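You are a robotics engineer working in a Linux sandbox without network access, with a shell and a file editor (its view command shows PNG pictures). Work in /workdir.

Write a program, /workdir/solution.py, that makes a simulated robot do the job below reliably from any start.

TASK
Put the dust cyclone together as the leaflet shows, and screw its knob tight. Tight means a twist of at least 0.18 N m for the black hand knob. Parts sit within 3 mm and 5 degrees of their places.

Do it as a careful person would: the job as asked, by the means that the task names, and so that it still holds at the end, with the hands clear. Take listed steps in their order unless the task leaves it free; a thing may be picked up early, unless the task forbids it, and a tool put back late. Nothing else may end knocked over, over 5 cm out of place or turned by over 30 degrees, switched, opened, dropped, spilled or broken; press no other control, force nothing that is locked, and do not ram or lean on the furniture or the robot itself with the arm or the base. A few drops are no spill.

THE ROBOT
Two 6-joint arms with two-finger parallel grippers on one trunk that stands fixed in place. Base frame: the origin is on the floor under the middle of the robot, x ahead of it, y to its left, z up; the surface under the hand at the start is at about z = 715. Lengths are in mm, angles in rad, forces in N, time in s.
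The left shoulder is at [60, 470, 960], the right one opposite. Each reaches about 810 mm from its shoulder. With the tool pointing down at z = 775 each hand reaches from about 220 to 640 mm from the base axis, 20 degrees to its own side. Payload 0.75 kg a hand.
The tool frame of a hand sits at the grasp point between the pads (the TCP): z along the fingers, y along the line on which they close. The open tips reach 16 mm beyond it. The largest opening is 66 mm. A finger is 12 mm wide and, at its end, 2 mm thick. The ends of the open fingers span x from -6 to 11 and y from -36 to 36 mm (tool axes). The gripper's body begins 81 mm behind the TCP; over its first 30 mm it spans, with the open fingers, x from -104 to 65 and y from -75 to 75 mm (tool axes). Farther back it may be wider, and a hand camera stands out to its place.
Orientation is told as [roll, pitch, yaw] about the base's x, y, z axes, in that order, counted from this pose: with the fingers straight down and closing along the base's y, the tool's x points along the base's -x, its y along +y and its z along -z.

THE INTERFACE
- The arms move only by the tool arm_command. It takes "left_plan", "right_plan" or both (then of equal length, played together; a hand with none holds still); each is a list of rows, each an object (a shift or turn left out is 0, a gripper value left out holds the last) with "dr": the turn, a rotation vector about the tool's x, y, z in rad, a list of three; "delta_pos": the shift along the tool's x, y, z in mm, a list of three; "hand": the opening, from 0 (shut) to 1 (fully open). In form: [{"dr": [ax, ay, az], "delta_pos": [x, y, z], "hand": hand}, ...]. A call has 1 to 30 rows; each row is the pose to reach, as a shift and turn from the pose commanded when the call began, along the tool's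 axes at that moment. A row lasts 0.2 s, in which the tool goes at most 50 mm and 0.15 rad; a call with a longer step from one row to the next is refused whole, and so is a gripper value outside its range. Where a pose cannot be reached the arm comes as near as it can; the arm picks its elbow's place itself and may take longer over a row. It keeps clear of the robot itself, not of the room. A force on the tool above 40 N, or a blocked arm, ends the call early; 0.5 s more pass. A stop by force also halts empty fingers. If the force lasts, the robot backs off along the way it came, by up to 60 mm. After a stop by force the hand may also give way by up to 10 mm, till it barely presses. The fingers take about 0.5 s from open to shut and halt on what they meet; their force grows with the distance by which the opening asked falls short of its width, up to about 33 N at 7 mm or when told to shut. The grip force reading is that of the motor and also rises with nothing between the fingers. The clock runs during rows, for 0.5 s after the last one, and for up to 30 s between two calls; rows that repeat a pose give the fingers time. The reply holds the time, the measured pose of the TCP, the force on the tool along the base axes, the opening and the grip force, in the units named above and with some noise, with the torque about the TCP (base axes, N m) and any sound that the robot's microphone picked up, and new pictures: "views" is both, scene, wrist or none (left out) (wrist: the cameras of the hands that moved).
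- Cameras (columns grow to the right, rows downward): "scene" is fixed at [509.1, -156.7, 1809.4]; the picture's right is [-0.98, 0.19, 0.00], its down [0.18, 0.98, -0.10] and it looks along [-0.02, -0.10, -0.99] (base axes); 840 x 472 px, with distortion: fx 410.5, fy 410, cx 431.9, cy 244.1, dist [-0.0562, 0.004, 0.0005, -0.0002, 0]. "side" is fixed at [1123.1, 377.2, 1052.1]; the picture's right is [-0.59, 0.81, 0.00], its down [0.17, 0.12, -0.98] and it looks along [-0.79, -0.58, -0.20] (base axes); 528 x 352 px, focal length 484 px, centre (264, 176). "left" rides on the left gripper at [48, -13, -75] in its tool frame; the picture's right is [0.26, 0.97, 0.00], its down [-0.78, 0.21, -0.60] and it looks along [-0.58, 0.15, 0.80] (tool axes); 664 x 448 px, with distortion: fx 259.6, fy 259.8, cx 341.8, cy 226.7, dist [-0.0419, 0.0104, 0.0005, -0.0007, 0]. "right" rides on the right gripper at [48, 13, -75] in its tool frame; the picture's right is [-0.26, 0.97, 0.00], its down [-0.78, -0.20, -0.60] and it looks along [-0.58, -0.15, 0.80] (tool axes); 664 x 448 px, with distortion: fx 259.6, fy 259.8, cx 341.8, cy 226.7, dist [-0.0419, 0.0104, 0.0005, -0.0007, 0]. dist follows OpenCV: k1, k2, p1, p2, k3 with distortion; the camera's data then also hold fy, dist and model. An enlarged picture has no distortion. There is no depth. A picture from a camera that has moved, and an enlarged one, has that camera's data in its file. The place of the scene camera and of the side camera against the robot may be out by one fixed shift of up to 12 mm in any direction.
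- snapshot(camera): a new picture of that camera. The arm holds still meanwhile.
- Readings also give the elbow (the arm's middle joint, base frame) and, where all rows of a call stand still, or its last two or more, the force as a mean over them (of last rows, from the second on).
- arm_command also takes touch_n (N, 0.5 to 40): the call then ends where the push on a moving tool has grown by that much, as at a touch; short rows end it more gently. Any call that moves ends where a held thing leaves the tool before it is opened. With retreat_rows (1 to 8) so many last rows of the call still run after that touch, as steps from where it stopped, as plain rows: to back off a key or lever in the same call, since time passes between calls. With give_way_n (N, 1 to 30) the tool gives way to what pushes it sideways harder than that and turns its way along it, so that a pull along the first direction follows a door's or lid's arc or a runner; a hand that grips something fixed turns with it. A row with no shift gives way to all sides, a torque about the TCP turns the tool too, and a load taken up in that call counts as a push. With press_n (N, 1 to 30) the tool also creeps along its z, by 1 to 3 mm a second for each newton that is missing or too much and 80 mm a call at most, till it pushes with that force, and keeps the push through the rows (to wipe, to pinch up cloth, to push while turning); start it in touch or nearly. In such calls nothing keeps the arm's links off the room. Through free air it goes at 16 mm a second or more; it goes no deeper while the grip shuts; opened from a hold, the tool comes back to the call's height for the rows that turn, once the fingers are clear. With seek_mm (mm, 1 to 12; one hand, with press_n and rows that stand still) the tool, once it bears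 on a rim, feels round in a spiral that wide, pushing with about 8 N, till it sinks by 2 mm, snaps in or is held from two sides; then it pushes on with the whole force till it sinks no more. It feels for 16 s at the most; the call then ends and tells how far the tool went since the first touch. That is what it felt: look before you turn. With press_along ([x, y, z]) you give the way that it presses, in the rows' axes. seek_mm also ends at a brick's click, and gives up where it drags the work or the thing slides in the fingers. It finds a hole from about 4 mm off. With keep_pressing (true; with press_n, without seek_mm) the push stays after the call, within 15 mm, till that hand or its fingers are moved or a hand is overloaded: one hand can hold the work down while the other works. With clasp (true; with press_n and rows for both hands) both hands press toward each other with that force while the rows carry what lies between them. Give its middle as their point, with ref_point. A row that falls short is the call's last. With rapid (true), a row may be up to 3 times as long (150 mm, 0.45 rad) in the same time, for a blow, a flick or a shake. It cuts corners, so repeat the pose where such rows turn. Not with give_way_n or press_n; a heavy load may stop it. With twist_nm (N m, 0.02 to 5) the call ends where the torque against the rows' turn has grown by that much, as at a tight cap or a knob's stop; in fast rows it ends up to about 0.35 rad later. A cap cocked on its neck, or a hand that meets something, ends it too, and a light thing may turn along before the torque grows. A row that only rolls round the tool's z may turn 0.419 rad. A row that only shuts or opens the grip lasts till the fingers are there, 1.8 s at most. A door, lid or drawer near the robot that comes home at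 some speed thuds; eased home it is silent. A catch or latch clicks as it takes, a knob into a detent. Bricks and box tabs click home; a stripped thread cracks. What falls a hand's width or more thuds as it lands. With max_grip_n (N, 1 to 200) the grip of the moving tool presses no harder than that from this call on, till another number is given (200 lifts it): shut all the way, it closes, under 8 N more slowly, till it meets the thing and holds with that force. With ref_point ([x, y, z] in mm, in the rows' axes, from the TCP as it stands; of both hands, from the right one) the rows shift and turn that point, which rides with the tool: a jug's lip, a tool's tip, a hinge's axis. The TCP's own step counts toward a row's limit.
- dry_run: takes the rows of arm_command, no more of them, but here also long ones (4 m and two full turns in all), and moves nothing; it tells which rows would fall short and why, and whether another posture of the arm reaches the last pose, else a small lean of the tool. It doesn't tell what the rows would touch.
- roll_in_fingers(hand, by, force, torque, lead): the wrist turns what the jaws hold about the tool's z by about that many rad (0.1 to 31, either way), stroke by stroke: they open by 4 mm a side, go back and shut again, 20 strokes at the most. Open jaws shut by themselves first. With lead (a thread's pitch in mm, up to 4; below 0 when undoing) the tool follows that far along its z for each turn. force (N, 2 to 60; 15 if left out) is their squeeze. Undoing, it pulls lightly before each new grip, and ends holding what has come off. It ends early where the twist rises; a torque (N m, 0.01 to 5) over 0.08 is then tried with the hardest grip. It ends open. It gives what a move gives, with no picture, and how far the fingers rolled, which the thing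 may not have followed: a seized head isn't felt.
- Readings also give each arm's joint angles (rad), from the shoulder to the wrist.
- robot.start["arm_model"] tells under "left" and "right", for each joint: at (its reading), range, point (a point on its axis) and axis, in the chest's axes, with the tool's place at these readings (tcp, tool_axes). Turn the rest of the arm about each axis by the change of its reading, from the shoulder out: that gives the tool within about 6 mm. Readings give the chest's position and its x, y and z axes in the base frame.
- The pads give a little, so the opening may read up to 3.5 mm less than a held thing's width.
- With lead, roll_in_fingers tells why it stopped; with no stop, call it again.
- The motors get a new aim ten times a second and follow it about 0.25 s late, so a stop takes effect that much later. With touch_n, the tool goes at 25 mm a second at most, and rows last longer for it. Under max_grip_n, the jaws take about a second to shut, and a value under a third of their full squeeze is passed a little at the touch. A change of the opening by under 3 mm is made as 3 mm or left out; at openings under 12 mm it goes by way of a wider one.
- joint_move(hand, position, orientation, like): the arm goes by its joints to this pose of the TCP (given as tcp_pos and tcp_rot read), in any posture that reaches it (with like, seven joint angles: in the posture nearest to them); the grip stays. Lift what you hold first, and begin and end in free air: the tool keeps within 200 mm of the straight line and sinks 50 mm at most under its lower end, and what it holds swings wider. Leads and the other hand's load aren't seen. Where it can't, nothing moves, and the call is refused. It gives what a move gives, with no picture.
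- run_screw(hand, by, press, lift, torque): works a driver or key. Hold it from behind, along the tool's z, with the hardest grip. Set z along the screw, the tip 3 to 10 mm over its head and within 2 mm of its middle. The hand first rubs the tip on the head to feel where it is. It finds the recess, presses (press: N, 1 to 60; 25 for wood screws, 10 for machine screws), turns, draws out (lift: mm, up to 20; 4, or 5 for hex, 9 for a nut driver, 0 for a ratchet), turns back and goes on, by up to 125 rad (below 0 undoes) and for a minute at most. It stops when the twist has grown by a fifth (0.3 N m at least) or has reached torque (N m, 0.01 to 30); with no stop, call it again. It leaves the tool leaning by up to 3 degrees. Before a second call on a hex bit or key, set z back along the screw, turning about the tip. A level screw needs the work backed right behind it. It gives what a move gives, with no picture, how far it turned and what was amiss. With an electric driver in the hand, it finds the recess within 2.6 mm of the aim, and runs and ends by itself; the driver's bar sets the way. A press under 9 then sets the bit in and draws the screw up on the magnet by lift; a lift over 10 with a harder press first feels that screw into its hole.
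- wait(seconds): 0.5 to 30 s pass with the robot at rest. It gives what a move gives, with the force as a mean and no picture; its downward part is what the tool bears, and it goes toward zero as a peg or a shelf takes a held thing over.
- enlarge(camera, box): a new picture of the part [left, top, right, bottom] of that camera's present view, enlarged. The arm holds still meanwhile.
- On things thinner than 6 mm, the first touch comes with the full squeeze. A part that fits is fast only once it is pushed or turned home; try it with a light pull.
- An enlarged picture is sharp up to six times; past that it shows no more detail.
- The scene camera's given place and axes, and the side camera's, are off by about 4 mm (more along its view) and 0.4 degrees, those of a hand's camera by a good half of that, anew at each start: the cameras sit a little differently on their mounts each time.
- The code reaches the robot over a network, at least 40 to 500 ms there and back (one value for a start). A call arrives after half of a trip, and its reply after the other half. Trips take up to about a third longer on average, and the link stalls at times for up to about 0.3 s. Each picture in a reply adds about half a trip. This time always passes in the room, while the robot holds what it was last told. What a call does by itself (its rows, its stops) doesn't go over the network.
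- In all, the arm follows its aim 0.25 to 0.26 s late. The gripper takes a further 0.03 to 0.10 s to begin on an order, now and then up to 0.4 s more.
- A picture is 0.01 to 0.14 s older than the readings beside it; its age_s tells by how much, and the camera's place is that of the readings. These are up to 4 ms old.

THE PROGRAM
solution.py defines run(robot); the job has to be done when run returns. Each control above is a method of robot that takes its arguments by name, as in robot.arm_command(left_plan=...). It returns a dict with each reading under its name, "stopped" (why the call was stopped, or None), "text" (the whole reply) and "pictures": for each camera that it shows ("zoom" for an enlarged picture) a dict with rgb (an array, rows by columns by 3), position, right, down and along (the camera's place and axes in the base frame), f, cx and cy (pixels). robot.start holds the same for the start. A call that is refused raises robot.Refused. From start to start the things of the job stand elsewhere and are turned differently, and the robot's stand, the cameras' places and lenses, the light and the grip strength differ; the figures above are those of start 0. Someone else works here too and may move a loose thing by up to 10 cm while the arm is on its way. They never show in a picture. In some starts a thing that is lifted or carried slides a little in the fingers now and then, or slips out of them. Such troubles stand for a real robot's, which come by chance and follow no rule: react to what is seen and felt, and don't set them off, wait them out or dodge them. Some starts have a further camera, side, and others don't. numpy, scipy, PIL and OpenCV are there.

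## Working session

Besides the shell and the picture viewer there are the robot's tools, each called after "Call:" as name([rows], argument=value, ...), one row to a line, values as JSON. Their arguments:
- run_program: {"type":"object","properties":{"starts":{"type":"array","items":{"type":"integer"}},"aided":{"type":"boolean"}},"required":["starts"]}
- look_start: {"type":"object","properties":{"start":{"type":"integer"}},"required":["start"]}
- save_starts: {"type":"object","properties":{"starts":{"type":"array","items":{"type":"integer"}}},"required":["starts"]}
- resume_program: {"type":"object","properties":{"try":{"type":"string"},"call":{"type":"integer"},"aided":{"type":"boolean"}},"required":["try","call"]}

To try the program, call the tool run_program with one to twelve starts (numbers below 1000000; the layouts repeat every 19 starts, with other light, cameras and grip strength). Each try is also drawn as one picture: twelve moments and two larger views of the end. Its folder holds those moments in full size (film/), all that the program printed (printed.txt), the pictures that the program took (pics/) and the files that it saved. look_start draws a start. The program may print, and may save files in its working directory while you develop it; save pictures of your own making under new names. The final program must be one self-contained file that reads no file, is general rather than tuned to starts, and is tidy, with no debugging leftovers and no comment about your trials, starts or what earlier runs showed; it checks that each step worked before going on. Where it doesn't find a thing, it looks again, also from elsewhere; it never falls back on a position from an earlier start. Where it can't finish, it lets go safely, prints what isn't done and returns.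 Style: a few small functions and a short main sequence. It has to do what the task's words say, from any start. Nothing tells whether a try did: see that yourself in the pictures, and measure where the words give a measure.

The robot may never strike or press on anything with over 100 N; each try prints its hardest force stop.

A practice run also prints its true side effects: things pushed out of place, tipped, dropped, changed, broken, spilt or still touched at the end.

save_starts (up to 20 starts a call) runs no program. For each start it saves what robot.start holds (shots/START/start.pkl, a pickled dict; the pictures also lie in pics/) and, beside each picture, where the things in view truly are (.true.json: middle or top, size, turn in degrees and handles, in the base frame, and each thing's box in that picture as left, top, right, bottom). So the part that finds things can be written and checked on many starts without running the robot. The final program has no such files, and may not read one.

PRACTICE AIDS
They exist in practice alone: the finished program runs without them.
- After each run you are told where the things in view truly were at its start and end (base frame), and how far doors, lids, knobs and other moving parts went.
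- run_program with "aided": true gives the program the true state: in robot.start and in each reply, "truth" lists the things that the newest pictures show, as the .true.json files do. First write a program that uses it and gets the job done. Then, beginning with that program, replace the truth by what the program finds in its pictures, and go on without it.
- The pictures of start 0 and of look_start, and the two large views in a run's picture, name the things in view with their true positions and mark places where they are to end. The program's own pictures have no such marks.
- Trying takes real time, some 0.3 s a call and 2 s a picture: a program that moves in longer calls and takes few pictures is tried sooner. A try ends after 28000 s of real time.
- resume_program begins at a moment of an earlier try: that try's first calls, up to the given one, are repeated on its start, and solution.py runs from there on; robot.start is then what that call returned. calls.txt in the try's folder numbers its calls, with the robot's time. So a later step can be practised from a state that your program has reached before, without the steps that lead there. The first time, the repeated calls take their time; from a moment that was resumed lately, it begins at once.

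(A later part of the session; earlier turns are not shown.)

```bash
cd /workdir && cat src/a_geometry.py src/b_shapes.py src/c_vision.py
```

```text
"""Puts the dust cyclone together: cone, filter, sleeve and dome on the foot's post, then the knob.

Lengths are in mm and angles in rad; a pose is a 4 x 4 matrix in the base frame. Every part is a
solid of revolution whose pose is found by fitting its outline to a hand camera's picture.
"""
import itertools

import cv2
import numpy as np
from scipy.spatial.transform import Rotation

X, Y, Z = np.eye(3)
TABLE, BOARD = 715.0, 727.0  # heights of the table top and of the job board


class Trouble(Exception):
    """A step did not work."""


# ---------------------------------------------------------------- geometry

def unit(v):
    return v / np.linalg.norm(v, axis=-1, keepdims=True)


def pose(place=(0, 0, 0), turn=(0, 0, 0)):
    """The pose with this origin and this rotation vector or matrix."""
    turn, T = np.array(turn, float), np.eye(4)
    T[:3, :3], T[:3, 3] = turn if turn.ndim == 2 else cv2.Rodrigues(turn)[0], place
    return T


def apply(T, points):
    return np.asarray(points) @ T[:3, :3].T + T[:3, 3]


def rotvec(T):
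    return Rotation.from_matrix(T[:3, :3]).as_rotvec()


def between(A, B):
    """B as seen from A."""
    return np.linalg.inv(A) @ B


def turned(T, turn, pivot):
    """T turned about a point of the base frame."""
    return pose(pivot, turn) @ pose(-np.asarray(pivot)) @ T


def lean(T):
    return np.arccos(np.clip(T[2, 2], -1, 1))


def gap(A, B):
    return np.linalg.norm(A[:3, 3] - B[:3, 3])


# ---------------------------------------------------------------- the parts

class Shape:
    """A solid of revolution about z. A section is a loop of corners (radius, height, kind)."""
    SHARP, SMOOTH, LOBED = range(3)

    def __init__(self, sections, solids=None):
        self.sections = [np.array([(*c, self.SHARP)[:3] for c in s], float) for s in sections]
        self.solids = self.sections if solids is None else solids
        self.radius, self.height = np.concatenate(self.sections)[:, :2].max(0)
        self.inside = np.zeros((1500, 300), np.uint8)  # the section at 5 cells a millimetre
        for solid in self.solids:
            cv2.fillPoly(self.inside, [np.int32((np.array(solid)[:, :2] + [0, 140]) * 80)], 1, shift=4)
        self.inside = cv2.erode(self.inside, np.ones((3, 3), np.uint8))

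    def distance(self, points):
        """How far points lie outside the shape, with its hollows and undercuts filled."""
        r, h = np.concatenate(self.sections)[:, :2].T
        out, up = np.hypot(points[..., :1], points[..., 1:2]), points[..., 2:]
        return np.hypot(np.maximum(out - r, 0), up - np.clip(up, 0, h)).min(-1)

    def edges(self, eye):
        """Points on the rims and silhouettes that an eye sees, and a neighbour along the edge of each."""
        def ring(r, h, angle):
            return np.stack(np.broadcast_arrays(r * np.cos(angle), r * np.sin(angle), h), -1)

        lines = []
        for section in self.sections:
            for (r, h, kind), (r2, h2, kind2) in zip(section, np.roll(section, -1, 0)):
                if r > 0 and kind != self.SMOOTH:
                    angle = np.linspace(0, 2 * np.pi, int(np.clip(3 * r, 20, 90)) * (1 + (kind == self.LOBED)), False)[:, None] + [0, .01]
                    lines.append(ring(r + (kind == self.LOBED) * LOBE * (np.cos(9 * angle)), h, angle))
                if h2 > h and min(r, r2) > 0 and self.LOBED not in (kind, kind2):
                    cosine = (r + (eye[2] - h) * (r2 - r) / (h2 - h)) / np.hypot(*eye[:2])
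                    s = np.arange(1, h2 - h - .5, 2)[:, None] / (h2 - h) + [0, .01]
                    for sign in (-1, 1) if abs(cosine) < 1 else ():
                        angle = np.arctan2(eye[1], eye[0]) + sign * np.arccos(cosine)
                        lines.append(ring(r + s * (r2 - r), h + s * (h2 - h), angle))
        lines = np.concatenate(lines)
        ray = lines[:, :1] + unit(eye - lines[:, :1]) * np.arange(.7, 130, 1.5)[:, None]
        column = np.minimum(np.hypot(ray[..., 0], ray[..., 1]) * 5 + .5, 299).astype(int)
        row = np.clip(ray[..., 2] * 5 + 700.5, 0, 1499).astype(int)
        return lines[~self.inside[row, column].any(1)]


class Part:
    """A loose part: how wide and how high up it is gripped, the heights over the board at which it
    meets a narrow place on its way down, and its height when seated."""

    def __init__(self, name, shape, width, grip_height, narrows, seat, release):
        self.name, self.shape, self.width, self.grip_height = name, shape, width, grip_height
        self.narrows, self.seat, self.release = narrows, seat, release
        self.pose = None


LOBE = .72  # the knob's nine lobes stand out by twice this
FOOT = Shape([[(0, 0), (46, 0), (46, 32.8), (42.1, 32.8, 1), (42.1, 40), (40.9, 41.3), (38.3, 41.3), (38.3, 5),
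               (7.1, 5), (7.1, 104.8), (3.9, 108), (3.9, 137.4, 1), (3, 140), (0, 140)]])
CONE = Shape([[(7.35, 0), (17.1, 0), (17.1, 3, 1), (27, 32, 1), (27, 44), (7.35, 44)]])
FILTER = Shape([[(7.4, 0), (23.5, 0), (23.5, 2.8), (22.8, 2.8, 1), (22.8, 49.2, 1), (23.5, 49.2), (23.5, 51.3),
                 (22.8, 52), (8.4, 52), (7.4, 50)]])
SLEEVE = Shape([[(24, 0), (27, 0), (27, 52), (24.65, 52), (24, 49.7)]])
DOME = Shape([[(42.6, 0, 1), (46, 0), (46, 68), (24, 80), (24, 94), (4.55, 94), (4.55, 80, 1), (23, 79, 1),
               (42.6, 66, 1)]], solids=[[(4.55, 80), (24, 80), (24, 94), (4.55, 94)]])
KNOB = Shape([[(5.45, 0), (11, 0), (11, 6.8), (16.15, 6.8, 2), (16.15, 18.9, 2), (14.35, 20.6, 2), (0, 20.6), (0, 15),
               (4.4, 15, 1), (4.4, 1)]])


def make_parts():
    """The parts in the leaflet's order."""
    return [Part("cone", CONE, 54, 40, (140, 108), 5, 17), Part("filter", FILTER, 46, 42, (140, 108), 49, 50),
            Part("sleeve", SLEEVE, 54, 42, (101,), 49, 50), Part("dome", DOME, 48, 89, (60,), 33, 33),
            Part("knob", KNOB, 33, 15, (), 127, 138)]


def stack_shape(parts):
    """The foot with these parts seated on it."""
    def raised(loops, by):
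        return [np.array(loop) + np.array([0, by, 0])[:len(loop[0])] for loop in loops]

    return Shape(FOOT.sections + [s for p in parts for s in raised(p.shape.sections, p.seat)],
                 FOOT.solids + [s for p in parts for s in raised(p.shape.solids, p.seat)])


# ---------------------------------------------------------------- seeing

# Straight edges of a finger in the tool frame, with y counted from half the opening.
FINGER = np.array([[(-2.7, .4, 17.1), (7.4, .4, 17.1)], [(-2.7, .4, 17.1), (-23.3, 6, -41)],
                   [(7.4, .4, 17.1), (17.9, 5.5, -36)], [(1.2, 2.1, -1.3), (-13.2, 6, -41)],
                   [(1.2, 2.1, -1.3), (8.1, 5.5, -36)], [(7.4, 1.8, 17.1), (17.9, 25.5, -36)]])


def finger_edges(width):
    edges = FINGER + width / 2 * Y
    return np.array([edges, edges * [1, -1, 1]])


def camera_pose(picture):
    return pose(picture["position"], np.c_[picture["right"], picture["down"], picture["along"]])


def project(lens, points):
    """Pixels of points that are given in the camera's frame."""
    xy = points[..., :2] / np.maximum(points[..., 2:], 1)
    k1, k2 = lens.get("dist", (0, 0))[:2]
    r2 = (xy ** 2).sum(-1, keepdims=True)
    return xy * (1 + k1 * r2 + k2 * r2 ** 2) * [lens["f"], lens.get("fy", lens["f"])] + [lens["cx"], lens["cy"]]


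def sample(image, pixels):
    return cv2.remap(image, np.float32(pixels), None, cv2.INTER_LINEAR, borderMode=cv2.BORDER_REPLICATE)


def doubled(normals):
    """Directions as vectors at twice their angle, so that opposite ones are alike."""
    return np.stack([normals[..., 0] ** 2 - normals[..., 1] ** 2, 2 * normals[..., 0] * normals[..., 1]], -1)


class View:
    """A hand camera's picture with the true poses of the camera and the tool."""

    def __init__(self, picture, camera, tool, width=None):
        self.lens, self.camera, self.tool = picture, camera, tool
        self.rgb = np.float32(picture["rgb"])
        self.log = cv2.GaussianBlur(np.log(self.rgb + 25), (0, 0), .8)
        self.fields = {}
        self.free = np.zeros(self.rgb.shape[:2], np.uint8)  # where no finger and no border is
        self.free[3:-3, 3:-3] = 1
        for finger in finger_edges(width) if width is not None else ():
            corners = np.r_[finger[:, 0], finger[:, 1], finger[:, 1] * 1.4 - finger[:, 0] * .4]
            hull = cv2.convexHull(np.int32(self.pixels(apply(tool, corners))))
            cv2.fillConvexPoly(self.free, hull, 0)
            cv2.polylines(self.free, [hull], True, 0, 7)

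    def pixels(self, points):
        return project(self.lens, (points - self.camera[:3, 3]) @ self.camera[:3, :3])

    def scale(self, point):
        """Pixels a millimetre at this point."""
        return self.lens["f"] / ((point - self.camera[:3, 3]) @ self.camera[:3, 2])

    def shows(self, pixels):
        column, row = np.clip(np.int32(pixels), 0, np.array(self.free.shape[::-1]) - 1).T
        return self.free[row, column] > 0

    def trace(self, lines):
        """The points of these edges that are in sight, their pixels and the edges' normals there."""
        pixels = self.pixels(lines)
        seen = self.shows(pixels[:, 0])
        return lines[seen, 0], pixels[seen, 0], unit(pixels[seen, 1] - pixels[seen, 0])[:, ::-1] * [-1, 1]

    def outline(self, shape, T):
        return self.trace(apply(T, shape.edges(between(T, self.camera)[:3, 3])))

    def field(self, shrink):
        """Where edges run and which way, in the picture made smaller by a factor."""
        if shrink not in self.fields:
            small = cv2.resize(self.log, None, fx=1 / shrink, fy=1 / shrink, interpolation=cv2.INTER_AREA)
            gradient = np.stack([cv2.Sobel(small, -1, 1, 0), cv2.Sobel(small, -1, 0, 1)], -1) / 8
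            strength = (gradient ** 2).sum((2, 3))[..., None] + .025 ** 2
            self.fields[shrink] = cv2.GaussianBlur(doubled(gradient).sum(2) / strength, (0, 0), .8)
        return self.fields[shrink]

    def nearest_edges(self, pixels, normals, spread):
        """For each pixel, how far along its normal the likeliest edge lies, and how clear that is."""
        steps = np.arange(-int(2.5 * spread) - 3, int(2.5 * spread) + 4)
        across = pixels[:, None] + normals[:, None] * steps[:, None]
        strip = np.mean([sample(self.log, across + normals[:, None, ::-1] * [k, -k]) for k in (-2, -1, 0, 1, 2)], 0)
        slope = np.linalg.norm(strip[:, 2:] - strip[:, :-2], axis=2) / 2
        before, here, after = slope[:, :-2], slope[:, 1:-1], slope[:, 2:]
        peak = (here >= before) & (here > after)
        offset = steps[2:-2] + peak * (before - after) / (2 * np.minimum(before + after - 2 * here, -1e-9))
        clear = peak * here ** 2 / (here ** 2 + .02 ** 2)
        best = np.arange(len(pixels)), np.argmax(clear * np.exp(-.5 * (offset / spread) ** 2), 1)
        return offset[best], clear[best]


def search(view, shape, T, reach):
    """Slides the outline over the picture by up to reach mm: the best score and its pose."""
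    points, pixels, normals = view.outline(shape, T)
    if len(points) < 30:
        return 0, T
    middle, eye = points.mean(0), view.camera[:3, 3]
    shrink = max(1, round(.7 * view.scale(middle)))
    margin = int(reach * view.scale(middle) / shrink) + 1
    cells = np.int32((pixels + .5) / shrink)
    (left, top), (width, height) = cells.min(0), np.ptp(cells, axis=0) + 1
    stencil = np.zeros((height, width, 2), np.float32)
    np.add.at(stencil, (cells[:, 1] - top, cells[:, 0] - left), doubled(normals) / (len(cells) + 20))
    field = cv2.copyMakeBorder(view.field(shrink), margin, margin + 1, margin, margin + 1, cv2.BORDER_CONSTANT)
    scores = cv2.matchTemplate(field[top:top + height + 2 * margin, left:left + width + 2 * margin], stencil,
                               cv2.TM_CCORR)
    _, score, _, best = cv2.minMaxLoc(scores)
    shift = view.camera[:3, :2] @ (np.array(best) - margin) * shrink / view.scale(middle)
    return score, turned(T, np.cross(unit(middle - eye), unit(middle + shift - eye)), eye)


def fit(view, shape, T, spreads=(4, 3, 2, 2, 1.5, 1, 1)):
    """Pulls the outline onto the picture's edges: the share of it that is borne out, and the pose."""
    for spread in spreads:
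        points, pixels, normals = view.outline(shape, T)
        if len(points) < 30:
            return 0, T
        offset, clear = view.nearest_edges(pixels, normals, spread)
        middle = points.mean(0)
        motions = [X, Y, Z] + [np.cross(axis, points - middle) / 50 for axis in (X, Y, Z)]
        effect = np.stack([((view.pixels(points + m / 10) - pixels) * normals).sum(1) * 10 for m in motions], 1)
        step = np.zeros(6)
        for _ in range(5):
            weight = clear / (1 + (2 * (offset - effect @ step) / spread) ** 2) ** 2
            step = np.linalg.solve(effect.T * weight @ effect + np.diag([.01] * 3 + [.1] * 3),
                                   effect.T @ (weight * offset))
        T = pose(step[:3]) @ turned(T, step[3:] / 50, middle)
    return weight.mean(), T


def locate(view, shape, T, reach, sway=0):
    """The quality and pose of a shape that lies within reach mm and sway rad of T."""
    middle = apply(T, shape.height / 2 * Z)
    ray = unit(middle - view.camera[:3, 3])
    sways = np.linspace(-sway, sway, 2 * int(np.ceil(sway * shape.height / 5)) + 1)
    depths = np.linspace(-1, 1, 2 * int(np.ceil(min(reach, 12) / 6)) + 1) * min(reach, 12)
    spins = np.radians(np.arange(0, 40, 8)) if shape is KNOB else [0]
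    guesses = [pose(ray * depth) @ turned(T, T[:3, :2] @ (a, b), middle) @ pose(turn=spin * Z)
               for a, b, depth, spin in itertools.product(sways, sways, depths, spins)]
    found = sorted((search(view, shape, guess, reach) for guess in guesses), key=lambda f: -f[0])
    return max((fit(view, shape, guess) for _, guess in found[:5]), key=lambda f: f[0])


def mount_error(view, width):
    """How far the camera sits from its stated place on the tool, told by where it sees the fingers."""
    ends = finger_edges(width).reshape(-1, 1, 2, 3)
    share = (np.linspace(.1, .9, 14)[:, None] + [0, .01])[..., None]
    lines = (ends[:, :, :1] * (1 - share) + ends[:, :, 1:] * share).reshape(-1, 2, 3)
    error = np.zeros(3)
    for step, count in ((1, 9), (.25, 4)):
        points, _, normals = view.trace(apply(view.tool, lines - error))
        shifts = step * np.array(list(itertools.product(range(-count, count + 1), repeat=3)))
        pixels = view.pixels(points - (shifts @ view.tool[:3, :3].T)[:, None])
        shrink = 2 if step == 1 else 1
        scores = (sample(view.field(shrink), (pixels + .5) / shrink - .5) * doubled(normals)).sum((1, 2))
        error = error + shifts[scores.argmax()]
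    return error
```

```bash
cd /workdir && cat src/d_arm.py src/e_plan.py
```

```text
# ---------------------------------------------------------------- the arms

UPPER_ARM, FOREARM, HAND, CRANK = 305.9, 300.0, 199.7, .1959
FRICTION = np.array([4.5, 11, 7, 4, 3, 5]) / 1000  # how far each joint trails its aim
REACH = 598.0  # the longest stretch from shoulder to wrist that is used
OPEN = 66.0
GRIP = np.array([2.4, 0, 10])  # the middle of the pads, in the tool frame


class Arm:
    """An arm whose joint offsets and camera mount are worked out from its own pictures."""

    def __init__(self, robot, side):
        self.robot, self.side, self.sign = robot, side, 1 if side == "right" else -1
        model = robot.start["arm_model"][side]
        self.shoulder = np.add(model["point"][1], robot.start["chest position"])
        self.limits = np.delete(model["range"], 2, 0).T
        self.offsets, self.sightings = np.zeros(6), []
        self.read(robot.start)
        self.aim = self.joints.copy()
        self.lens = robot.start["pictures"][side]
        view = View(self.lens, camera_pose(self.lens), self.pose)
        self.mount = pose(mount_error(view, self.width)) @ between(self.pose, view.camera)

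    def forward(self, q):
        swing, pitch = pose(self.shoulder, self.sign * q[0] * Z), pose(turn=(q[1] + CRANK) * Y)
        wrist = swing @ pitch @ pose(UPPER_ARM * Z, (q[2] - CRANK) * Y) @ pose(FOREARM * Z, self.sign * q[3] * Z)
        return wrist @ pose(turn=q[4] * Y) @ pose(HAND * Z, self.sign * q[5] * Z)

    def stretch(self, T):
        """The distance from the shoulder to the wrist."""
        return np.linalg.norm(apply(T, -HAND * Z) - self.shoulder)

    def inverse(self, T):
        x, y, z = apply(T, -HAND * Z) - self.shoulder
        bend = np.arccos(np.clip((self.stretch(T) ** 2 - UPPER_ARM ** 2 - FOREARM ** 2)
                                 / (2 * UPPER_ARM * FOREARM), -1, 1))
        upper = np.arctan2(np.hypot(x, y), z) - np.arctan2(FOREARM * np.sin(bend), UPPER_ARM + FOREARM * np.cos(bend))
        swing = np.arctan2(y, x)
        R = between(pose(turn=swing * Z) @ pose(turn=(upper + bend) * Y), T)
        wrist = np.arctan2(R[1, 2], R[0, 2]), np.arccos(np.clip(R[2, 2], -1, 1)), np.arctan2(R[2, 1], -R[2, 0])
        return np.array([swing, upper - CRANK, bend + CRANK, *wrist]) * [self.sign, 1, 1, self.sign, 1, self.sign]

    def strain(self, T):
        """A cost that grows toward the ends of the arm's reach and of its joints' ranges."""
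        q, stretch = self.inverse(T), self.stretch(T)
        if stretch > REACH or (np.abs(q - self.limits.mean(0)) > np.ptp(self.limits, axis=0) / 2 - .15).any():
            return np.inf
        return np.exp((stretch - 590) / 12) + .1 * (q[3] ** 2 + q[5] ** 2) + np.exp((.45 - q[4]) * 8)

    def levers(self, q, point):
        """How a point of the tool moves with each joint."""
        moved = [apply(self.forward(q + turn), point) for turn in np.eye(6) / 1000]
        return (moved - apply(self.forward(q), point)).T * 1000

    def read(self, reply):
        """Takes in a reply. The finely told place of the tool sharpens the coarsely told joints."""
        q = np.delete(reply[self.side + "_joint angles"], 2)
        J, miss = self.levers(q, np.zeros(3)), reply[self.side + "_tcp_pos"] - self.forward(q)[:3, 3]
        self.joints = q + J.T @ np.linalg.solve(J @ J.T + 250 ** 2 * np.eye(3), miss)
        self.width, self.reply = reply[self.side + "_width"], reply

    @property
    def pose(self):
        return self.forward(self.joints + self.offsets)

    def look(self, shape=None, T=None, margin=0):
        """A picture from the hand's camera: all of it, or enlarged round a shape."""
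        if shape is None:
            picture = self.robot.snapshot(camera=self.side)["pictures"][self.side]
        else:
            rims = [(r * np.cos(a), r * np.sin(a), h) for r, h, _ in np.concatenate(shape.sections) for a in range(7)]
            points = apply(between(self.pose @ self.mount, T), rims)
            pixels, pad = project(self.lens, points), margin * self.lens["f"] / max(points[:, 2].mean(), 50)
            size = np.array(self.lens["rgb"].shape[1::-1])
            low = np.clip(pixels.min(0) - pad, 0, size - 60)
            high = np.clip(pixels.max(0) + pad, low + 60, size)
            picture = self.robot.enlarge(camera=self.side, box=[int(v) for v in (*low, *high)])["pictures"]["zoom"]
        return View(picture, self.pose @ self.mount, self.pose, self.width)

    def command(self, path, **options):
        """Sends the aim through these joint angles or poses."""
        start = self.forward(self.aim)
        steps = [between(start, T) for T in path]
        rows = [{"delta_pos": T[:3, 3].tolist(), "dr": rotvec(T).tolist()} for T in steps]
        self.read(self.robot.arm_command(**{self.side + "_plan": rows}, **options))
        self.aim = self.inverse(path[-1])

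    def ease(self):
        """In free air the aim lies no farther from the joints than their friction allows."""
        self.aim = self.joints + np.clip(self.aim - self.joints, -1.3 * FRICTION, 1.3 * FRICTION)

    def turn_joints(self, change, speed=15, **options):
        """One straight move to these joint angles, with the aim put ahead by each joint's friction."""
        start = self.forward(self.aim)
        end = self.forward(self.joints + change + FRICTION * np.clip(change / .001, -1, 1))
        shift, turn = end[:3, 3] - start[:3, 3], rotvec(between(start, end))
        count = int(min(max(np.linalg.norm(shift) / speed, np.linalg.norm(turn) / .1), 29)) + 1
        self.command([pose(shift * s) @ start @ pose(turn=turn * s) for s in np.arange(1, count + 1) / count],
                     **options)

    def step(self, goal, speed=15, **options):
        change = self.inverse(goal) - self.joints - self.offsets
        self.turn_joints(change * (np.abs(change) > .0015), speed, **options)

    def move(self, goal, within=4.0, point=GRIP, speed=15, tries=8):
        """Moves in free air till a point of the tool is at its goal; the height counts half."""
        for _ in range(tries):
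            self.step(goal, speed)
            self.ease()
            miss = np.linalg.norm((apply(self.pose, point) - apply(goal, point)) * [1, 1, .5])
            if miss < within:
                break
        return miss

    def travel(self, goal, height, within=4):
        """A long move by the joints, with the tool no lower than a height on the way."""
        def raised(T):
            return pose(max(0, height - T[2, 3]) * Z) @ T

        if self.pose[2, 3] < height - 10:
            self.move(self.within_reach(raised(self.pose)), 15, speed=25)
        start, end = self.aim, self.inverse(self.within_reach(raised(goal))) - self.offsets
        count = int(max(np.abs(end - start).sum() / .13, np.abs(end - start)[:3].max() / .05)) + 2
        path = [self.forward(start + (end - start) * (1 - np.cos(np.pi * s)) / 4 + (end - start) * s / 2)
                for s in np.arange(1, count + 1) / count]
        floor = np.linspace(self.forward(start)[2, 3], path[-1][2, 3], count + 1)[1:]
        path = [self.within_reach(pose(max(0, z - T[2, 3]) * Z) @ T, 603) for T, z in zip(path, floor)]
        for first in range(0, count, 20):
            self.command(path[first:first + 20])
        self.ease()
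        self.move(goal, within, speed=25)

    def within_reach(self, T, limit=595):
        """T drawn in toward the shoulder, level, as far as the arm's length asks."""
        out = apply(T, -HAND * Z) - self.shoulder
        excess = np.hypot(*out[:2]) - np.sqrt(limit ** 2 - out[2] ** 2)
        return pose(-max(0, excess) * unit(out * [1, 1, 0])) @ T

    def fingers(self, width, force=200):
        rows = [{"hand": float(np.clip(width / OPEN, 0, 1))}] * 2
        self.read(self.robot.arm_command(**{self.side + "_plan": rows}, max_grip_n=force))


def calibrate(arms):
    """Finds the joint offsets with which all sightings show the foot upright, on the board and in one place."""
    def foot(arm, offsets, joints, seen):
        T = arm.forward(joints + offsets) @ seen
        return np.r_[apply(T, 100 * Z), 200 * T[:2, 2]]

    for _ in range(3):
        rows, wanted = [np.diag([30] * 12 + [0, 0, .5])], [np.r_[-30 * arms[0].offsets, -30 * arms[1].offsets, 0, 0, 0]]
        for k, arm in enumerate(arms):
            for sighting in arm.sightings:
                now, row = foot(arm, arm.offsets, *sighting), np.zeros((5, 15))
                row[:, 6 * k:6 * k + 6] = np.transpose([foot(arm, arm.offsets + d / 1000, *sighting) - now
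                                                        for d in np.eye(6)]) * 1000
                row[:3, 12:] = -np.eye(3)
                rows.append(row)
                wanted.append(np.array([0, 0, BOARD + 100, 0, 0]) - now)
        change = np.linalg.lstsq(np.concatenate(rows), np.concatenate(wanted), rcond=None)[0]
        for k, arm in enumerate(arms):
            arm.offsets = arm.offsets + change[6 * k:6 * k + 6]
    return pose(change[12:] + BOARD * Z)



# ---------------------------------------------------------------- planning

class Room:
    """What a hand has to keep clear of: round things by their shapes, the rest as boxes."""

    def __init__(self, foot, things):
        x, y = foot[:2, 3]
        self.things = things
        self.boxes = np.array([
            [(-999, -999, 0), (999, 999, TABLE)],
            [(x - 144, y - 270, 0), (x + 67, y + 270, BOARD)],
            [(x - 90, y - 32, 0), (x, y + 32, BOARD + 35)],  # the foot's spout
            [(-999, -999, 820), (203, 999, 888)],  # the robot's stand
            [(x - 160, -999, 0), (x + 120, y - 285, TABLE + 270)],  # the leaflet
            [(x + 88, y + 90, 0), (999, 999, TABLE + 45)],  # the sockets
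            [(x + 140, -999, 0), (999, y + 90, TABLE + 200)]])  # other things on the table

    def clearance(self, tools, width=OPEN):
        """For each tool pose, the least distance between the hand and the room."""
        fingers = [(x, side * (y + width / 2), z, r) for x, y, z, r in FINGER_BALLS for side in (-1, 1)]
        balls = np.array(fingers + BODY_BALLS)
        points = np.einsum("nij,bj->nbi", tools[:, :3, :3], balls[:, :3]) + tools[:, None, :3, 3]
        away = [np.linalg.norm(points - np.clip(points, low, high), axis=-1) for low, high in self.boxes]
        away += [shape.distance(apply(np.linalg.inv(T), points)) for shape, T in self.things]
        return (np.min(away, 0) - balls[:, 3]).min(1)


FINGER_BALLS = [(2.4, 1, 13, 4), (2, 4, 0, 8), (0, 9, -20, 13), (0, 14, -45, 18)]
BODY_BALLS = ([(0, y, -101, 20) for y in range(-60, 61, 20)] + [(52, y, -82, 17) for y in (-14, 14)]
              + [(x, y, -120, 28) for x in (-45, -82) for y in (-12, 12)] + [(0, 0, z, 40) for z in (-150, -200)])


def grasp(height, tilt, azimuth=0):
    """The tool's pose on a part: the pads at this height, the fingers tilted against its axis."""
    return pose(height * Z, azimuth * Z) @ pose(turn=(np.pi - tilt) * Y) @ pose(-GRIP)


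def best_azimuth(arm, room, T, height, tilt, path, width=OPEN):
    """The cost and azimuth of the best way to hold a part at T. The path lists further tool poses to pass."""
    azimuths = np.radians(np.arange(0, 360, 10))
    tools = np.array([[S for S in path(T @ grasp(height, tilt, a))] for a in azimuths])
    clear = room.clearance(tools.reshape(-1, 4, 4), width).reshape(len(azimuths), -1).min(1)
    costs = np.array([max(arm.strain(S) for S in way) for way in tools]) + np.exp((6 - clear) / 4)
    costs[clear < 2] = np.inf
    return costs.min(), azimuths[costs.argmin()]
```

```bash
cd /workdir && cat src/f_job.py hooks.py build.py solution.py tmp/ov.py tmp/truth.py; ls runs
```

```text
# ---------------------------------------------------------------- the job

CARRY = BOARD + 175  # the height at which a part's underside, or an empty hand, travels


def view_pose(arm, target, distance, tilt, swing=0):
    """A tool pose from which the camera sees a point clear of the fingers; it leans as far as the reach asks."""
    out = target - arm.shoulder
    for more in np.arange(0, 1, .05):
        T = pose(target, (np.arctan2(out[1], out[0]) + swing) * Z) @ pose(turn=(np.pi - tilt - more) * Y)
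        T = T @ pose(distance * np.array([.24, .07 * arm.sign, -.97]) - arm.mount[:3, 3])
        if arm.stretch(T) < 580:
            break
    return T


class Job:
    def __init__(self, robot):
        self.robot = robot
        self.arms = [Arm(robot, "left"), Arm(robot, "right")]
        self.loose, self.seated, self.foot = make_parts(), [], None
        self.parked = set()

    def park(self, arm):
        if arm not in self.parked:
            arm.travel(pose(arm.shoulder + [330, arm.sign * 90, 110]) @ pose(turn=np.pi * Y), CARRY + 80, 30)
            self.parked.add(arm)

    def use(self, arm):
        """Gets the other arm out of this one's way."""
        for other in self.arms:
            if other is not arm:
                self.park(other)
        self.parked.discard(arm)

    def sight_foot(self, arm, reach, sway):
        shape = stack_shape(self.seated)
        view = arm.look(shape, self.foot, reach + 5)
        quality, T = locate(view, shape, self.foot, reach, sway)
        if quality > .4:
            arm.sightings.append((arm.joints, between(arm.forward(arm.joints + arm.offsets), T)))
            self.foot = calibrate(self.arms)
        return quality

    def calibrate(self, arm):
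        self.use(arm)
        for tilt, swing in ((.15, 0), (.45, .6), (.45, -.6), (0, 0)):
            arm.travel(view_pose(arm, apply(self.foot, 60 * Z), 260, tilt, swing), CARRY + 20, 15)
            first = not arm.sightings
            self.sight_foot(arm, 45 if first else 20, .1 if first else .04)

    def room(self, without):
        things = [(p.shape, p.pose) for p in self.loose if p is not without]
        return Room(self.foot, things + [(stack_shape(self.seated), self.foot)])

    def plan(self, part):
        """The arm, the tilt of its fingers and their azimuths at the pick and on the post."""
        room, plans = self.room(part), []
        seat = self.foot @ pose(part.release * Z)
        tilts = [0] if part.shape is KNOB else np.radians([0, 5, -5, 10, -10, 15, 20, -20, 25, 30, -30, 40, -40])
        for arm, tilt in itertools.product(self.arms, tilts):
            cost, there = best_azimuth(arm, room, part.pose, part.grip_height, tilt, lambda T: [T, T @ pose(-60 * Z)])
            more, here = best_azimuth(arm, room, seat, part.grip_height, tilt,
                                      lambda T: [T, pose((150 - part.release) * Z) @ T], part.width + 6)
            plans.append((cost + more + (tilt / .3) ** 2, arm, tilt, there, here))
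        cost, *plan = min(plans, key=lambda p: p[0])
        if cost == np.inf:
            raise Trouble(f"no hand reaches the {part.name}")
        return plan

    def in_hand(self, arm, part, held):
        """The part's pose in the tool frame."""
        view = arm.look(part.shape, arm.pose @ held, 8)
        quality, T = locate(view, part.shape, view.tool @ held, 5)
        return between(view.tool, T)

    def pick(self, arm, part, hold):
        self.use(arm)
        arm.travel(part.pose @ hold @ pose(-70 * Z), CARRY)
        quality, part.pose = locate(arm.look(part.shape, part.pose, 25), part.shape, part.pose, 20)
        arm.move(part.pose @ hold @ pose(-28 * Z), 2)
        quality, part.pose = locate(arm.look(part.shape, part.pose, 10), part.shape, part.pose, 5)
        arm.move(part.pose @ hold, 1.5, speed=8)
        arm.fingers(0, 20)
        held = between(arm.pose, part.pose)
        arm.move(pose(40 * Z) @ arm.pose, 10, speed=10)
        return self.in_hand(arm, part, held)

    def place(self, arm, part, held, hold):
        def tool(height):
            upright = self.foot @ pose(height * Z)
            facing = between(upright, upright @ hold @ held)
            return upright @ pose(turn=np.arctan2(facing[1, 0], facing[0, 0]) * Z) @ np.linalg.inv(held)

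        def height():
            return between(self.foot, arm.pose @ held)[2, 3]

        arm.travel(tool(160), tool(CARRY - BOARD)[2, 3])
        held = self.in_hand(arm, part, held)
        for narrow in part.narrows:
            arm.move(tool(narrow + 6), 1, held[:3, 3], 8, 12)
            arm.step(tool(narrow - 8), 3)
            print("narrow", narrow, between(self.foot, arm.pose @ held)[:3, 3])
            if height() > narrow - 4:
                arm.step(tool(narrow - 20), 3)
                print("narrow", narrow, between(self.foot, arm.pose @ held)[:3, 3])
        arm.step(tool(part.release), 5)
        print("down", between(self.foot, arm.pose @ held)[:3, 3])
        self.in_hand(arm, part, held)
        if part.shape is KNOB:
            return
        arm.fingers(part.width + 8)
        arm.move(pose((160 - part.release - part.grip_height + 20) * Z) @ arm.pose, 8, speed=10)
        arm.fingers(OPEN)

    def install(self, part):
        arm, tilt, there, here = self.plan(part)
        print(part.name, arm.side, np.degrees([tilt, there, here]))
        held = self.pick(arm, part, grasp(part.grip_height, tilt, there))
        self.place(arm, part, held, grasp(part.grip_height, tilt, here))
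        self.loose.remove(part)
        self.seated.append(part)
        if part.shape is not KNOB:
            arm.travel(view_pose(arm, apply(self.foot, 70 * Z), 240, .35), CARRY, 15)
            self.sight_foot(arm, 8, 0)
"dev logging around job.py"
import numpy as np, cv2, pickle, time, job
from job import *
np.set_printoptions(suppress=True,precision=2,linewidth=200)
NAMES={'orange cone':'cone','pleated filter':'filter','mesh sleeve':'sleeve','clear dome':'dome','black hand knob':'knob','cyclone foot':'foot'}
LOG=[]; N=[0]
def name(shape):
    for k in 'FOOT CONE FILTER SLEEVE DOME KNOB'.split():
        if shape is getattr(job,k): return k.lower()
    return 'stack'
def overlay(view,shape,T,text=''):
    im=np.uint8(view.rgb[...,::-1]).copy()
    for u in view.outline(shape,T)[1]: cv2.circle(im,(int(u[0]*16),int(u[1]*16)),20,(0,255,0),-1,cv2.LINE_AA,4)
    cv2.putText(im,text,(5,25),0,.8,(0,255,255),2)
    return im
def tilt(T): return np.degrees(T[:2,2])
def install(verbose=True):
    _locate=job.locate
    def locate(view,shape,T,*a,**k):
        t0=time.time(); q,S=_locate(view,shape,T,*a,**k); N[0]+=1
        print(f'  [{N[0]}] locate {name(shape)} q={q:.2f} at',S[:3,3],'tilt',tilt(S),'moved',S[:3,3]-T[:3,3],'in tool',between(view.tool,S)[:3,3],f'{time.time()-t0:.1f}s')
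        cv2.imwrite(f'o{N[0]:03d}.jpg',overlay(view,shape,S,f'{N[0]} {name(shape)} {q:.2f}'))
        LOG.append(dict(n=N[0],name=name(shape),lens={k:v for k,v in view.lens.items()},camera=view.camera,tool=view.tool,width=getattr(view,'width',None),T0=T,T=S,q=q))
        return q,S
    job.locate=locate
    _move=Arm.move
    def move(self,goal,within=4.0,point=GRIP,*a,**k):
        n=self.calls if hasattr(self,'calls') else 0
        m=_move(self,goal,within,point,*a,**k)
        if verbose: print(f'  move {self.side} to',goal[:3,3],f'within {within} miss {m:.1f}',apply(self.pose,point)-apply(goal,point),'calls',self.calls-n,'t',self.reply['clock'])
        return m
    Arm.move=move
    _command=Arm.command
    def command(self,path,**o):
        self.calls=getattr(self,'calls',0)+1
        _command(self,path,**o)
        if self.reply['stopped']: print('  STOPPED',self.reply['stopped'])
    Arm.command=command
    _fingers=Arm.fingers
    def fingers(self,*a,**k):
        _fingers(self,*a,**k); print('  fingers',a,self.width,self.reply[self.side+'_finger_force'],'t',self.reply['clock'])
    Arm.fingers=fingers
    _cal=job.calibrate
    def calibrate(arms):
        F=_cal(arms)
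        res=[[(between(F,a.forward(q+a.offsets)@s)@[0,0,100,1])[:3]-[0,0,100] for q,s in a.sightings] for a in arms]
        print('  calib foot',F[:3,3],[np.degrees(a.offsets) for a in arms],'res',[np.abs(r).max(0) if r else None for r in res])
        return F
    job.calibrate=calibrate
def truth(robot):
    return {NAMES.get(t['name'],t['name']):t for t in robot.start['truth']}
def save(): pickle.dump(LOG,open('log.pkl','wb'))
class Counted:
    def __init__(s,robot,n=0): s._r=robot; s.n=n; s.start=robot.start; s.Refused=robot.Refused
    def __getattr__(s,k):
        f=getattr(s._r,k)
        def g(**a):
            s.n+=1; return f(**a)
        return g
def checkpoint(J,tag,extra=None):
    st=dict(n=J.robot.n,foot=J.foot,loose={p.name:p.pose for p in J.loose},parked=[a.side for a in J.parked],extra=extra,
            arms=[{k:v for k,v in a.__dict__.items() if k not in('robot',)} for a in J.arms],
            rest={k:v for k,v in J.__dict__.items() if k not in('robot','arms','loose','seated','parked','foot')})
    for a in st['arms']: a['reply']={k:v for k,v in a['reply'].items() if k!='pictures'}
    pickle.dump(st,open(f'cp_{tag}.pkl','wb')); print('CHECKPOINT',tag,'call',J.robot.n)
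def restore(robot,path):
    import glob
    st=pickle.load(open(glob.glob('/workdir/runs/'+path)[0],'rb'))
    J=Job.__new__(Job); J.robot=Counted(robot,st['n']); J.arms=[]; J.__dict__.update(st['rest'])
    for d in st['arms']:
        a=Arm.__new__(Arm); a.__dict__.update(d); a.robot=J.robot; J.arms.append(a)
    ps=make_parts(); J.loose=[p for p in ps if p.name in st['loose']]; J.seated=[p for p in ps if p not in J.loose]
    for p in J.loose: p.pose=st['loose'][p.name]
    J.foot=st['foot']; J.parked={a for a in J.arms if a.side in st['parked']}
    return J,st['extra']
import glob
def source(): return ''.join(open(f).read() for f in sorted(glob.glob('/workdir/src/[a-z]_*.py')))
if __name__=='__main__': open('/workdir/job.py','w').write(source())
import sys,os,time,pickle; sys.path.insert(0,'/workdir')
import hooks
from job import *
def run(robot):
    J=Job(robot); arm=J.arms[0]; J.use(arm)
    goal=pose([350,40,900],-.85*Z)@pose(turn=np.pi*Y); q0=arm.inverse(goal); a=arm.aim; print(arm.stretch(goal))
    arm.command([arm.forward(a+(q0-a)*s) for s in np.arange(1,16)/15])
    rng=np.random.default_rng(1); point=np.array([2,0,50.])
    def waits(n):
        out=[]
        for i in range(n):
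            q=arm.joints; arm.read(robot.wait(seconds=.5)); out.append((arm.joints-q)[2:5]*1000)
        return np.round(np.transpose(out)).astype(int).tolist()
    for i in range(10):
        g=pose(rng.normal(size=3)*4)@goal; arm.step(g,[15,1.5][i%2]); m=apply(arm.pose,point)-apply(g,point); w=waits(5)
        print('miss',m,w,'then',apply(arm.pose,point)-apply(g,point),'lag',np.round((arm.aim-arm.joints)*1000))
        arm.ease()
    for i in range(6):
        arm.step(goal); arm.ease(); arm.turn_joints(np.zeros(6)); waits(2); q=arm.joints
        arm.turn_joints(np.array([0,.018,0,0,0,0]),[15,1.5][i%2]); d=(arm.joints-q)*1000; w=waits(3)
        print('sink',d.round(),w,((arm.joints-q)*1000).round()); arm.ease()
import sys,glob,cv2
from mont import mont
d=glob.glob(f'/workdir/runs/{sys.argv[1]}*')[0]
ns=[int(a) for a in sys.argv[4:]]
fs=[f'{d}/o{n:03d}.jpg' for n in ns] if ns else sorted(glob.glob(d+'/o*.jpg'))
ims=[cv2.imread(f) for f in fs]
s=float(sys.argv[3])
ims=[cv2.resize(i,None,fx=s/max(i.shape),fy=s/max(i.shape),interpolation=cv2.INTER_AREA) for i in ims]
cv2.imwrite('/workdir/tmp/a.png',mont(ims,int(sys.argv[2])))
import json,glob,numpy as np
NAMES={'orange cone':'cone','pleated filter':'filter','mesh sleeve':'sleeve','clear dome':'dome','black hand knob':'knob','cyclone foot':'foot'}
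def things(s):
    out={}
    for f in sorted(glob.glob(f'/workdir/shots/{s}/**/*.true.json',recursive=True)):
        for t in json.load(open(f))['things']: out.setdefault(NAMES.get(t['name'],t['name']),t)
    return out
if __name__=='__main__':
    for s in range(19):
        T=things(s)
        print(s,' '.join(f"{k}:{tuple(int(v) for v in T[k]['centre'])}"+(f"t{T[k]['tilt']}y{T[k]['yaw']:.0f}" if T[k]['tilt'] else '') for k in ['foot','cone','filter','sleeve','dome','knob'] if k in T), 'leaf',T.get('cyclone leaflet',{}).get('centre'),T.get('cyclone leaflet',{}).get('yaw'))
    print(things(9)['cone']); print(things(16)['knob']); print(things(9).keys())
002_start9
003_start0
004_start13
004_start16
005_start0
005_start7
006_start15
006_start17
006_start5
007_start10
008_start7
009_start17
010_start17
010_start7
011_start17
012_start17
013_start17
013_start8
014_start17
015_start17
016_start17
016_start8
```

```bash
cd /workdir && python3 tmp/truth.py; ls runs/010_start17 | head -80; ls shots/0 shots/0/pics; cat tmp/mont.py
```

```text
0 foot:(404, 30, 797) cone:(433, -69, 749) filter:(345, 125, 753) sleeve:(317, -124, 753) dome:(415, -175, 774) knob:(485, 173, 737) leaf [372.0, -509.0, 848.0] -90.0
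1 foot:(404, 30, 797) cone:(406, 209, 749) filter:(308, 223, 753) sleeve:(345, -80, 753) dome:(339, -182, 774) knob:(489, 196, 737) leaf None None
2 foot:(404, -20, 797) cone:(397, 164, 749) filter:(478, 213, 753) sleeve:(313, -250, 753) dome:(419, -202, 774) knob:(436, 72, 737) leaf None None
3 foot:(354, -70, 797) cone:(406, 91, 749) filter:(329, 164, 753) sleeve:(267, -281, 753) dome:(383, -288, 774) knob:(405, -184, 737) leaf [338.0, -596.0, 848.0] -89.0
4 foot:(404, -120, 797) cone:(320, 13, 749) filter:(477, 121, 753) sleeve:(333, -217, 753) dome:(368, -337, 774) knob:(437, 24, 737) leaf None None
5 foot:(304, 30, 797) cone:(339, 130, 749) filter:(236, 283, 753) sleeve:(245, -80, 753) dome:(315, -175, 774) knob:(312, 296, 737) leaf None None
6 foot:(454, 30, 797) cone:(385, 285, 749) filter:(528, 179, 753) sleeve:(482, -78, 753) dome:(465, -175, 774) knob:(347, 131, 737) leaf None None
7 foot:(354, 30, 797) cone:(307, 172, 749) filter:(319, 258, 753) sleeve:(261, -158, 753) dome:(407, -99, 774) knob:(411, 172, 737) leaf None None
8 foot:(354, -120, 797) cone:(274, 93, 749) filter:(398, -6, 753) sleeve:(400, -229, 753) dome:(315, -342, 774) knob:(429, 133, 737) leaf None None
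9 foot:(454, -20, 797) cone:(493, 276, 737)t73y127 filter:(409, 101, 753) sleeve:(369, -189, 753) dome:(490, -147, 774) knob:(536, 223, 737) leaf [436.0, -537.0, 848.0] -93.0
10 foot:(404, -120, 797) cone:(482, 106, 749) filter:(356, 99, 753) sleeve:(330, -275, 753) dome:(450, -278, 774) knob:(480, -27, 737) leaf [407.0, -628.0, 848.0] -91.0
11 foot:(404, -20, 797) cone:(505, 83, 744)t25y15 filter:(395, 233, 753) sleeve:(345, -197, 753) dome:(461, -136, 774) knob:(471, 164, 737) leaf None None
12 foot:(404, -70, 797) cone:(335, 72, 749) filter:(425, 111, 753) sleeve:(441, 28, 753) dome:(453, -221, 774) knob:(323, 185, 737) leaf None None
13 foot:(354, -70, 797) cone:(336, 244, 737)t73y176 filter:(428, 124, 753) sleeve:(372, -170, 753) dome:(350, -286, 774) knob:(418, 19, 737) leaf None None
14 foot:(404, -70, 797) cone:(368, 148, 749) filter:(507, 122, 748)t25y138 sleeve:(323, -214, 753) dome:(427, -293, 774) knob:(401, 218, 725) leaf None None
15 foot:(304, -70, 797) cone:(281, 68, 749) filter:(301, 182, 753) sleeve:(363, -178, 753) dome:(289, -288, 774) knob:(366, 69, 737) leaf None None
16 foot:(454, -70, 797) cone:(498, 42, 749) filter:(420, 126, 753) sleeve:(369, -290, 753) dome:(498, -251, 774) knob:(559, 155, 732)t90y-90 leaf [438.0, -570.0, 848.0] -91.0
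17 foot:(354, -20, 797) cone:(410, 70, 749) filter:(335, 213, 753) sleeve:(395, -120, 753) dome:(365, -225, 774) knob:(384, 135, 737) leaf None None
18 foot:(404, 30, 797) cone:(350, 145, 749) filter:(432, 288, 753) sleeve:(326, 229, 753) dome:(433, -139, 774) knob:(503, 98, 728)t13y-172 leaf None None
{'name': 'orange cone', 'centre': [493.0, 276.0, 737.0], 'size': [54.0, 54.0, 44.0], 'yaw': 127.0, 'tilt': 73, 'foot_top_z': [699.0, 775.0], 'box': [343, 155, 378, 191]}
{'name': 'black hand knob', 'centre': [559.0, 155.0, 732.0], 'size': [34.0, 34.0, 21.0], 'yaw': -90.0, 'tilt': 90, 'foot_top_z': [708.0, 756.0], 'box': [338, 216, 357, 235]}
dict_keys(['cone', 'filter', 'sleeve', 'dome', 'knob', 'foot', 'grey job board', 'black hand vacuum plug', 'hand vacuum cord', 'cyclone leaflet'])
calls.txt
cp_cone.pkl
cp_dome.pkl
cp_filter.pkl
cp_held.pkl
cp_knob.pkl
cp_sleeve.pkl
film
film.png
log.pkl
o001.jpg
o002.jpg
o003.jpg
o004.jpg
o005.jpg
o006.jpg
o007.jpg
o008.jpg
o009.jpg
o010.jpg
o011.jpg
o012.jpg
o013.jpg
o014.jpg
o015.jpg
o016.jpg
o017.jpg
o018.jpg
o019.jpg
o020.jpg
o021.jpg
o022.jpg
o023.jpg
o024.jpg
o025.jpg
o026.jpg
o027.jpg
o028.jpg
o029.jpg
o030.jpg
o031.jpg
o032.jpg
o033.jpg
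o034.jpg
o035.jpg
pics
printed.txt
solution.py
shots/0:
pics
start.pkl

shots/0/pics:
000_left.json
000_left.png
000_left.true.json
000_right.json
000_right.png
000_right.true.json
000_scene.json
000_scene.png
000_scene.true.json
000_side.json
000_side.png
000_side.true.json
import pickle,cv2,numpy as np,sys
def mont(ims,cols,scale=1.0):
    ims=[cv2.resize(i,None,fx=scale,fy=scale,interpolation=cv2.INTER_AREA if scale<1 else cv2.INTER_CUBIC) for i in ims]
    h=max(i.shape[0] for i in ims); w=max(i.shape[1] for i in ims)
    rows=(len(ims)+cols-1)//cols
    out=np.zeros((rows*h,cols*w,3),np.uint8)
    for k,i in enumerate(ims):
        out[(k//cols)*h:(k//cols)*h+i.shape[0],(k%cols)*w:(k%cols)*w+i.shape[1]]=i
    return out
if __name__=='__main__':
    for cam in ['scene','side']:
        ims=[]
        for s in range(19):
            d=pickle.load(open(f'shots/{s}/start.pkl','rb'))
            im=d['pictures'][cam]['rgb'][...,::-1].copy()
            cv2.putText(im,str(s),(10,40),0,1.3,(0,255,255),3)
            ims.append(im)
        cv2.imwrite(f'tmp/all_{cam}.png',mont(ims,4,0.58 if cam=='scene' else 0.9))
```

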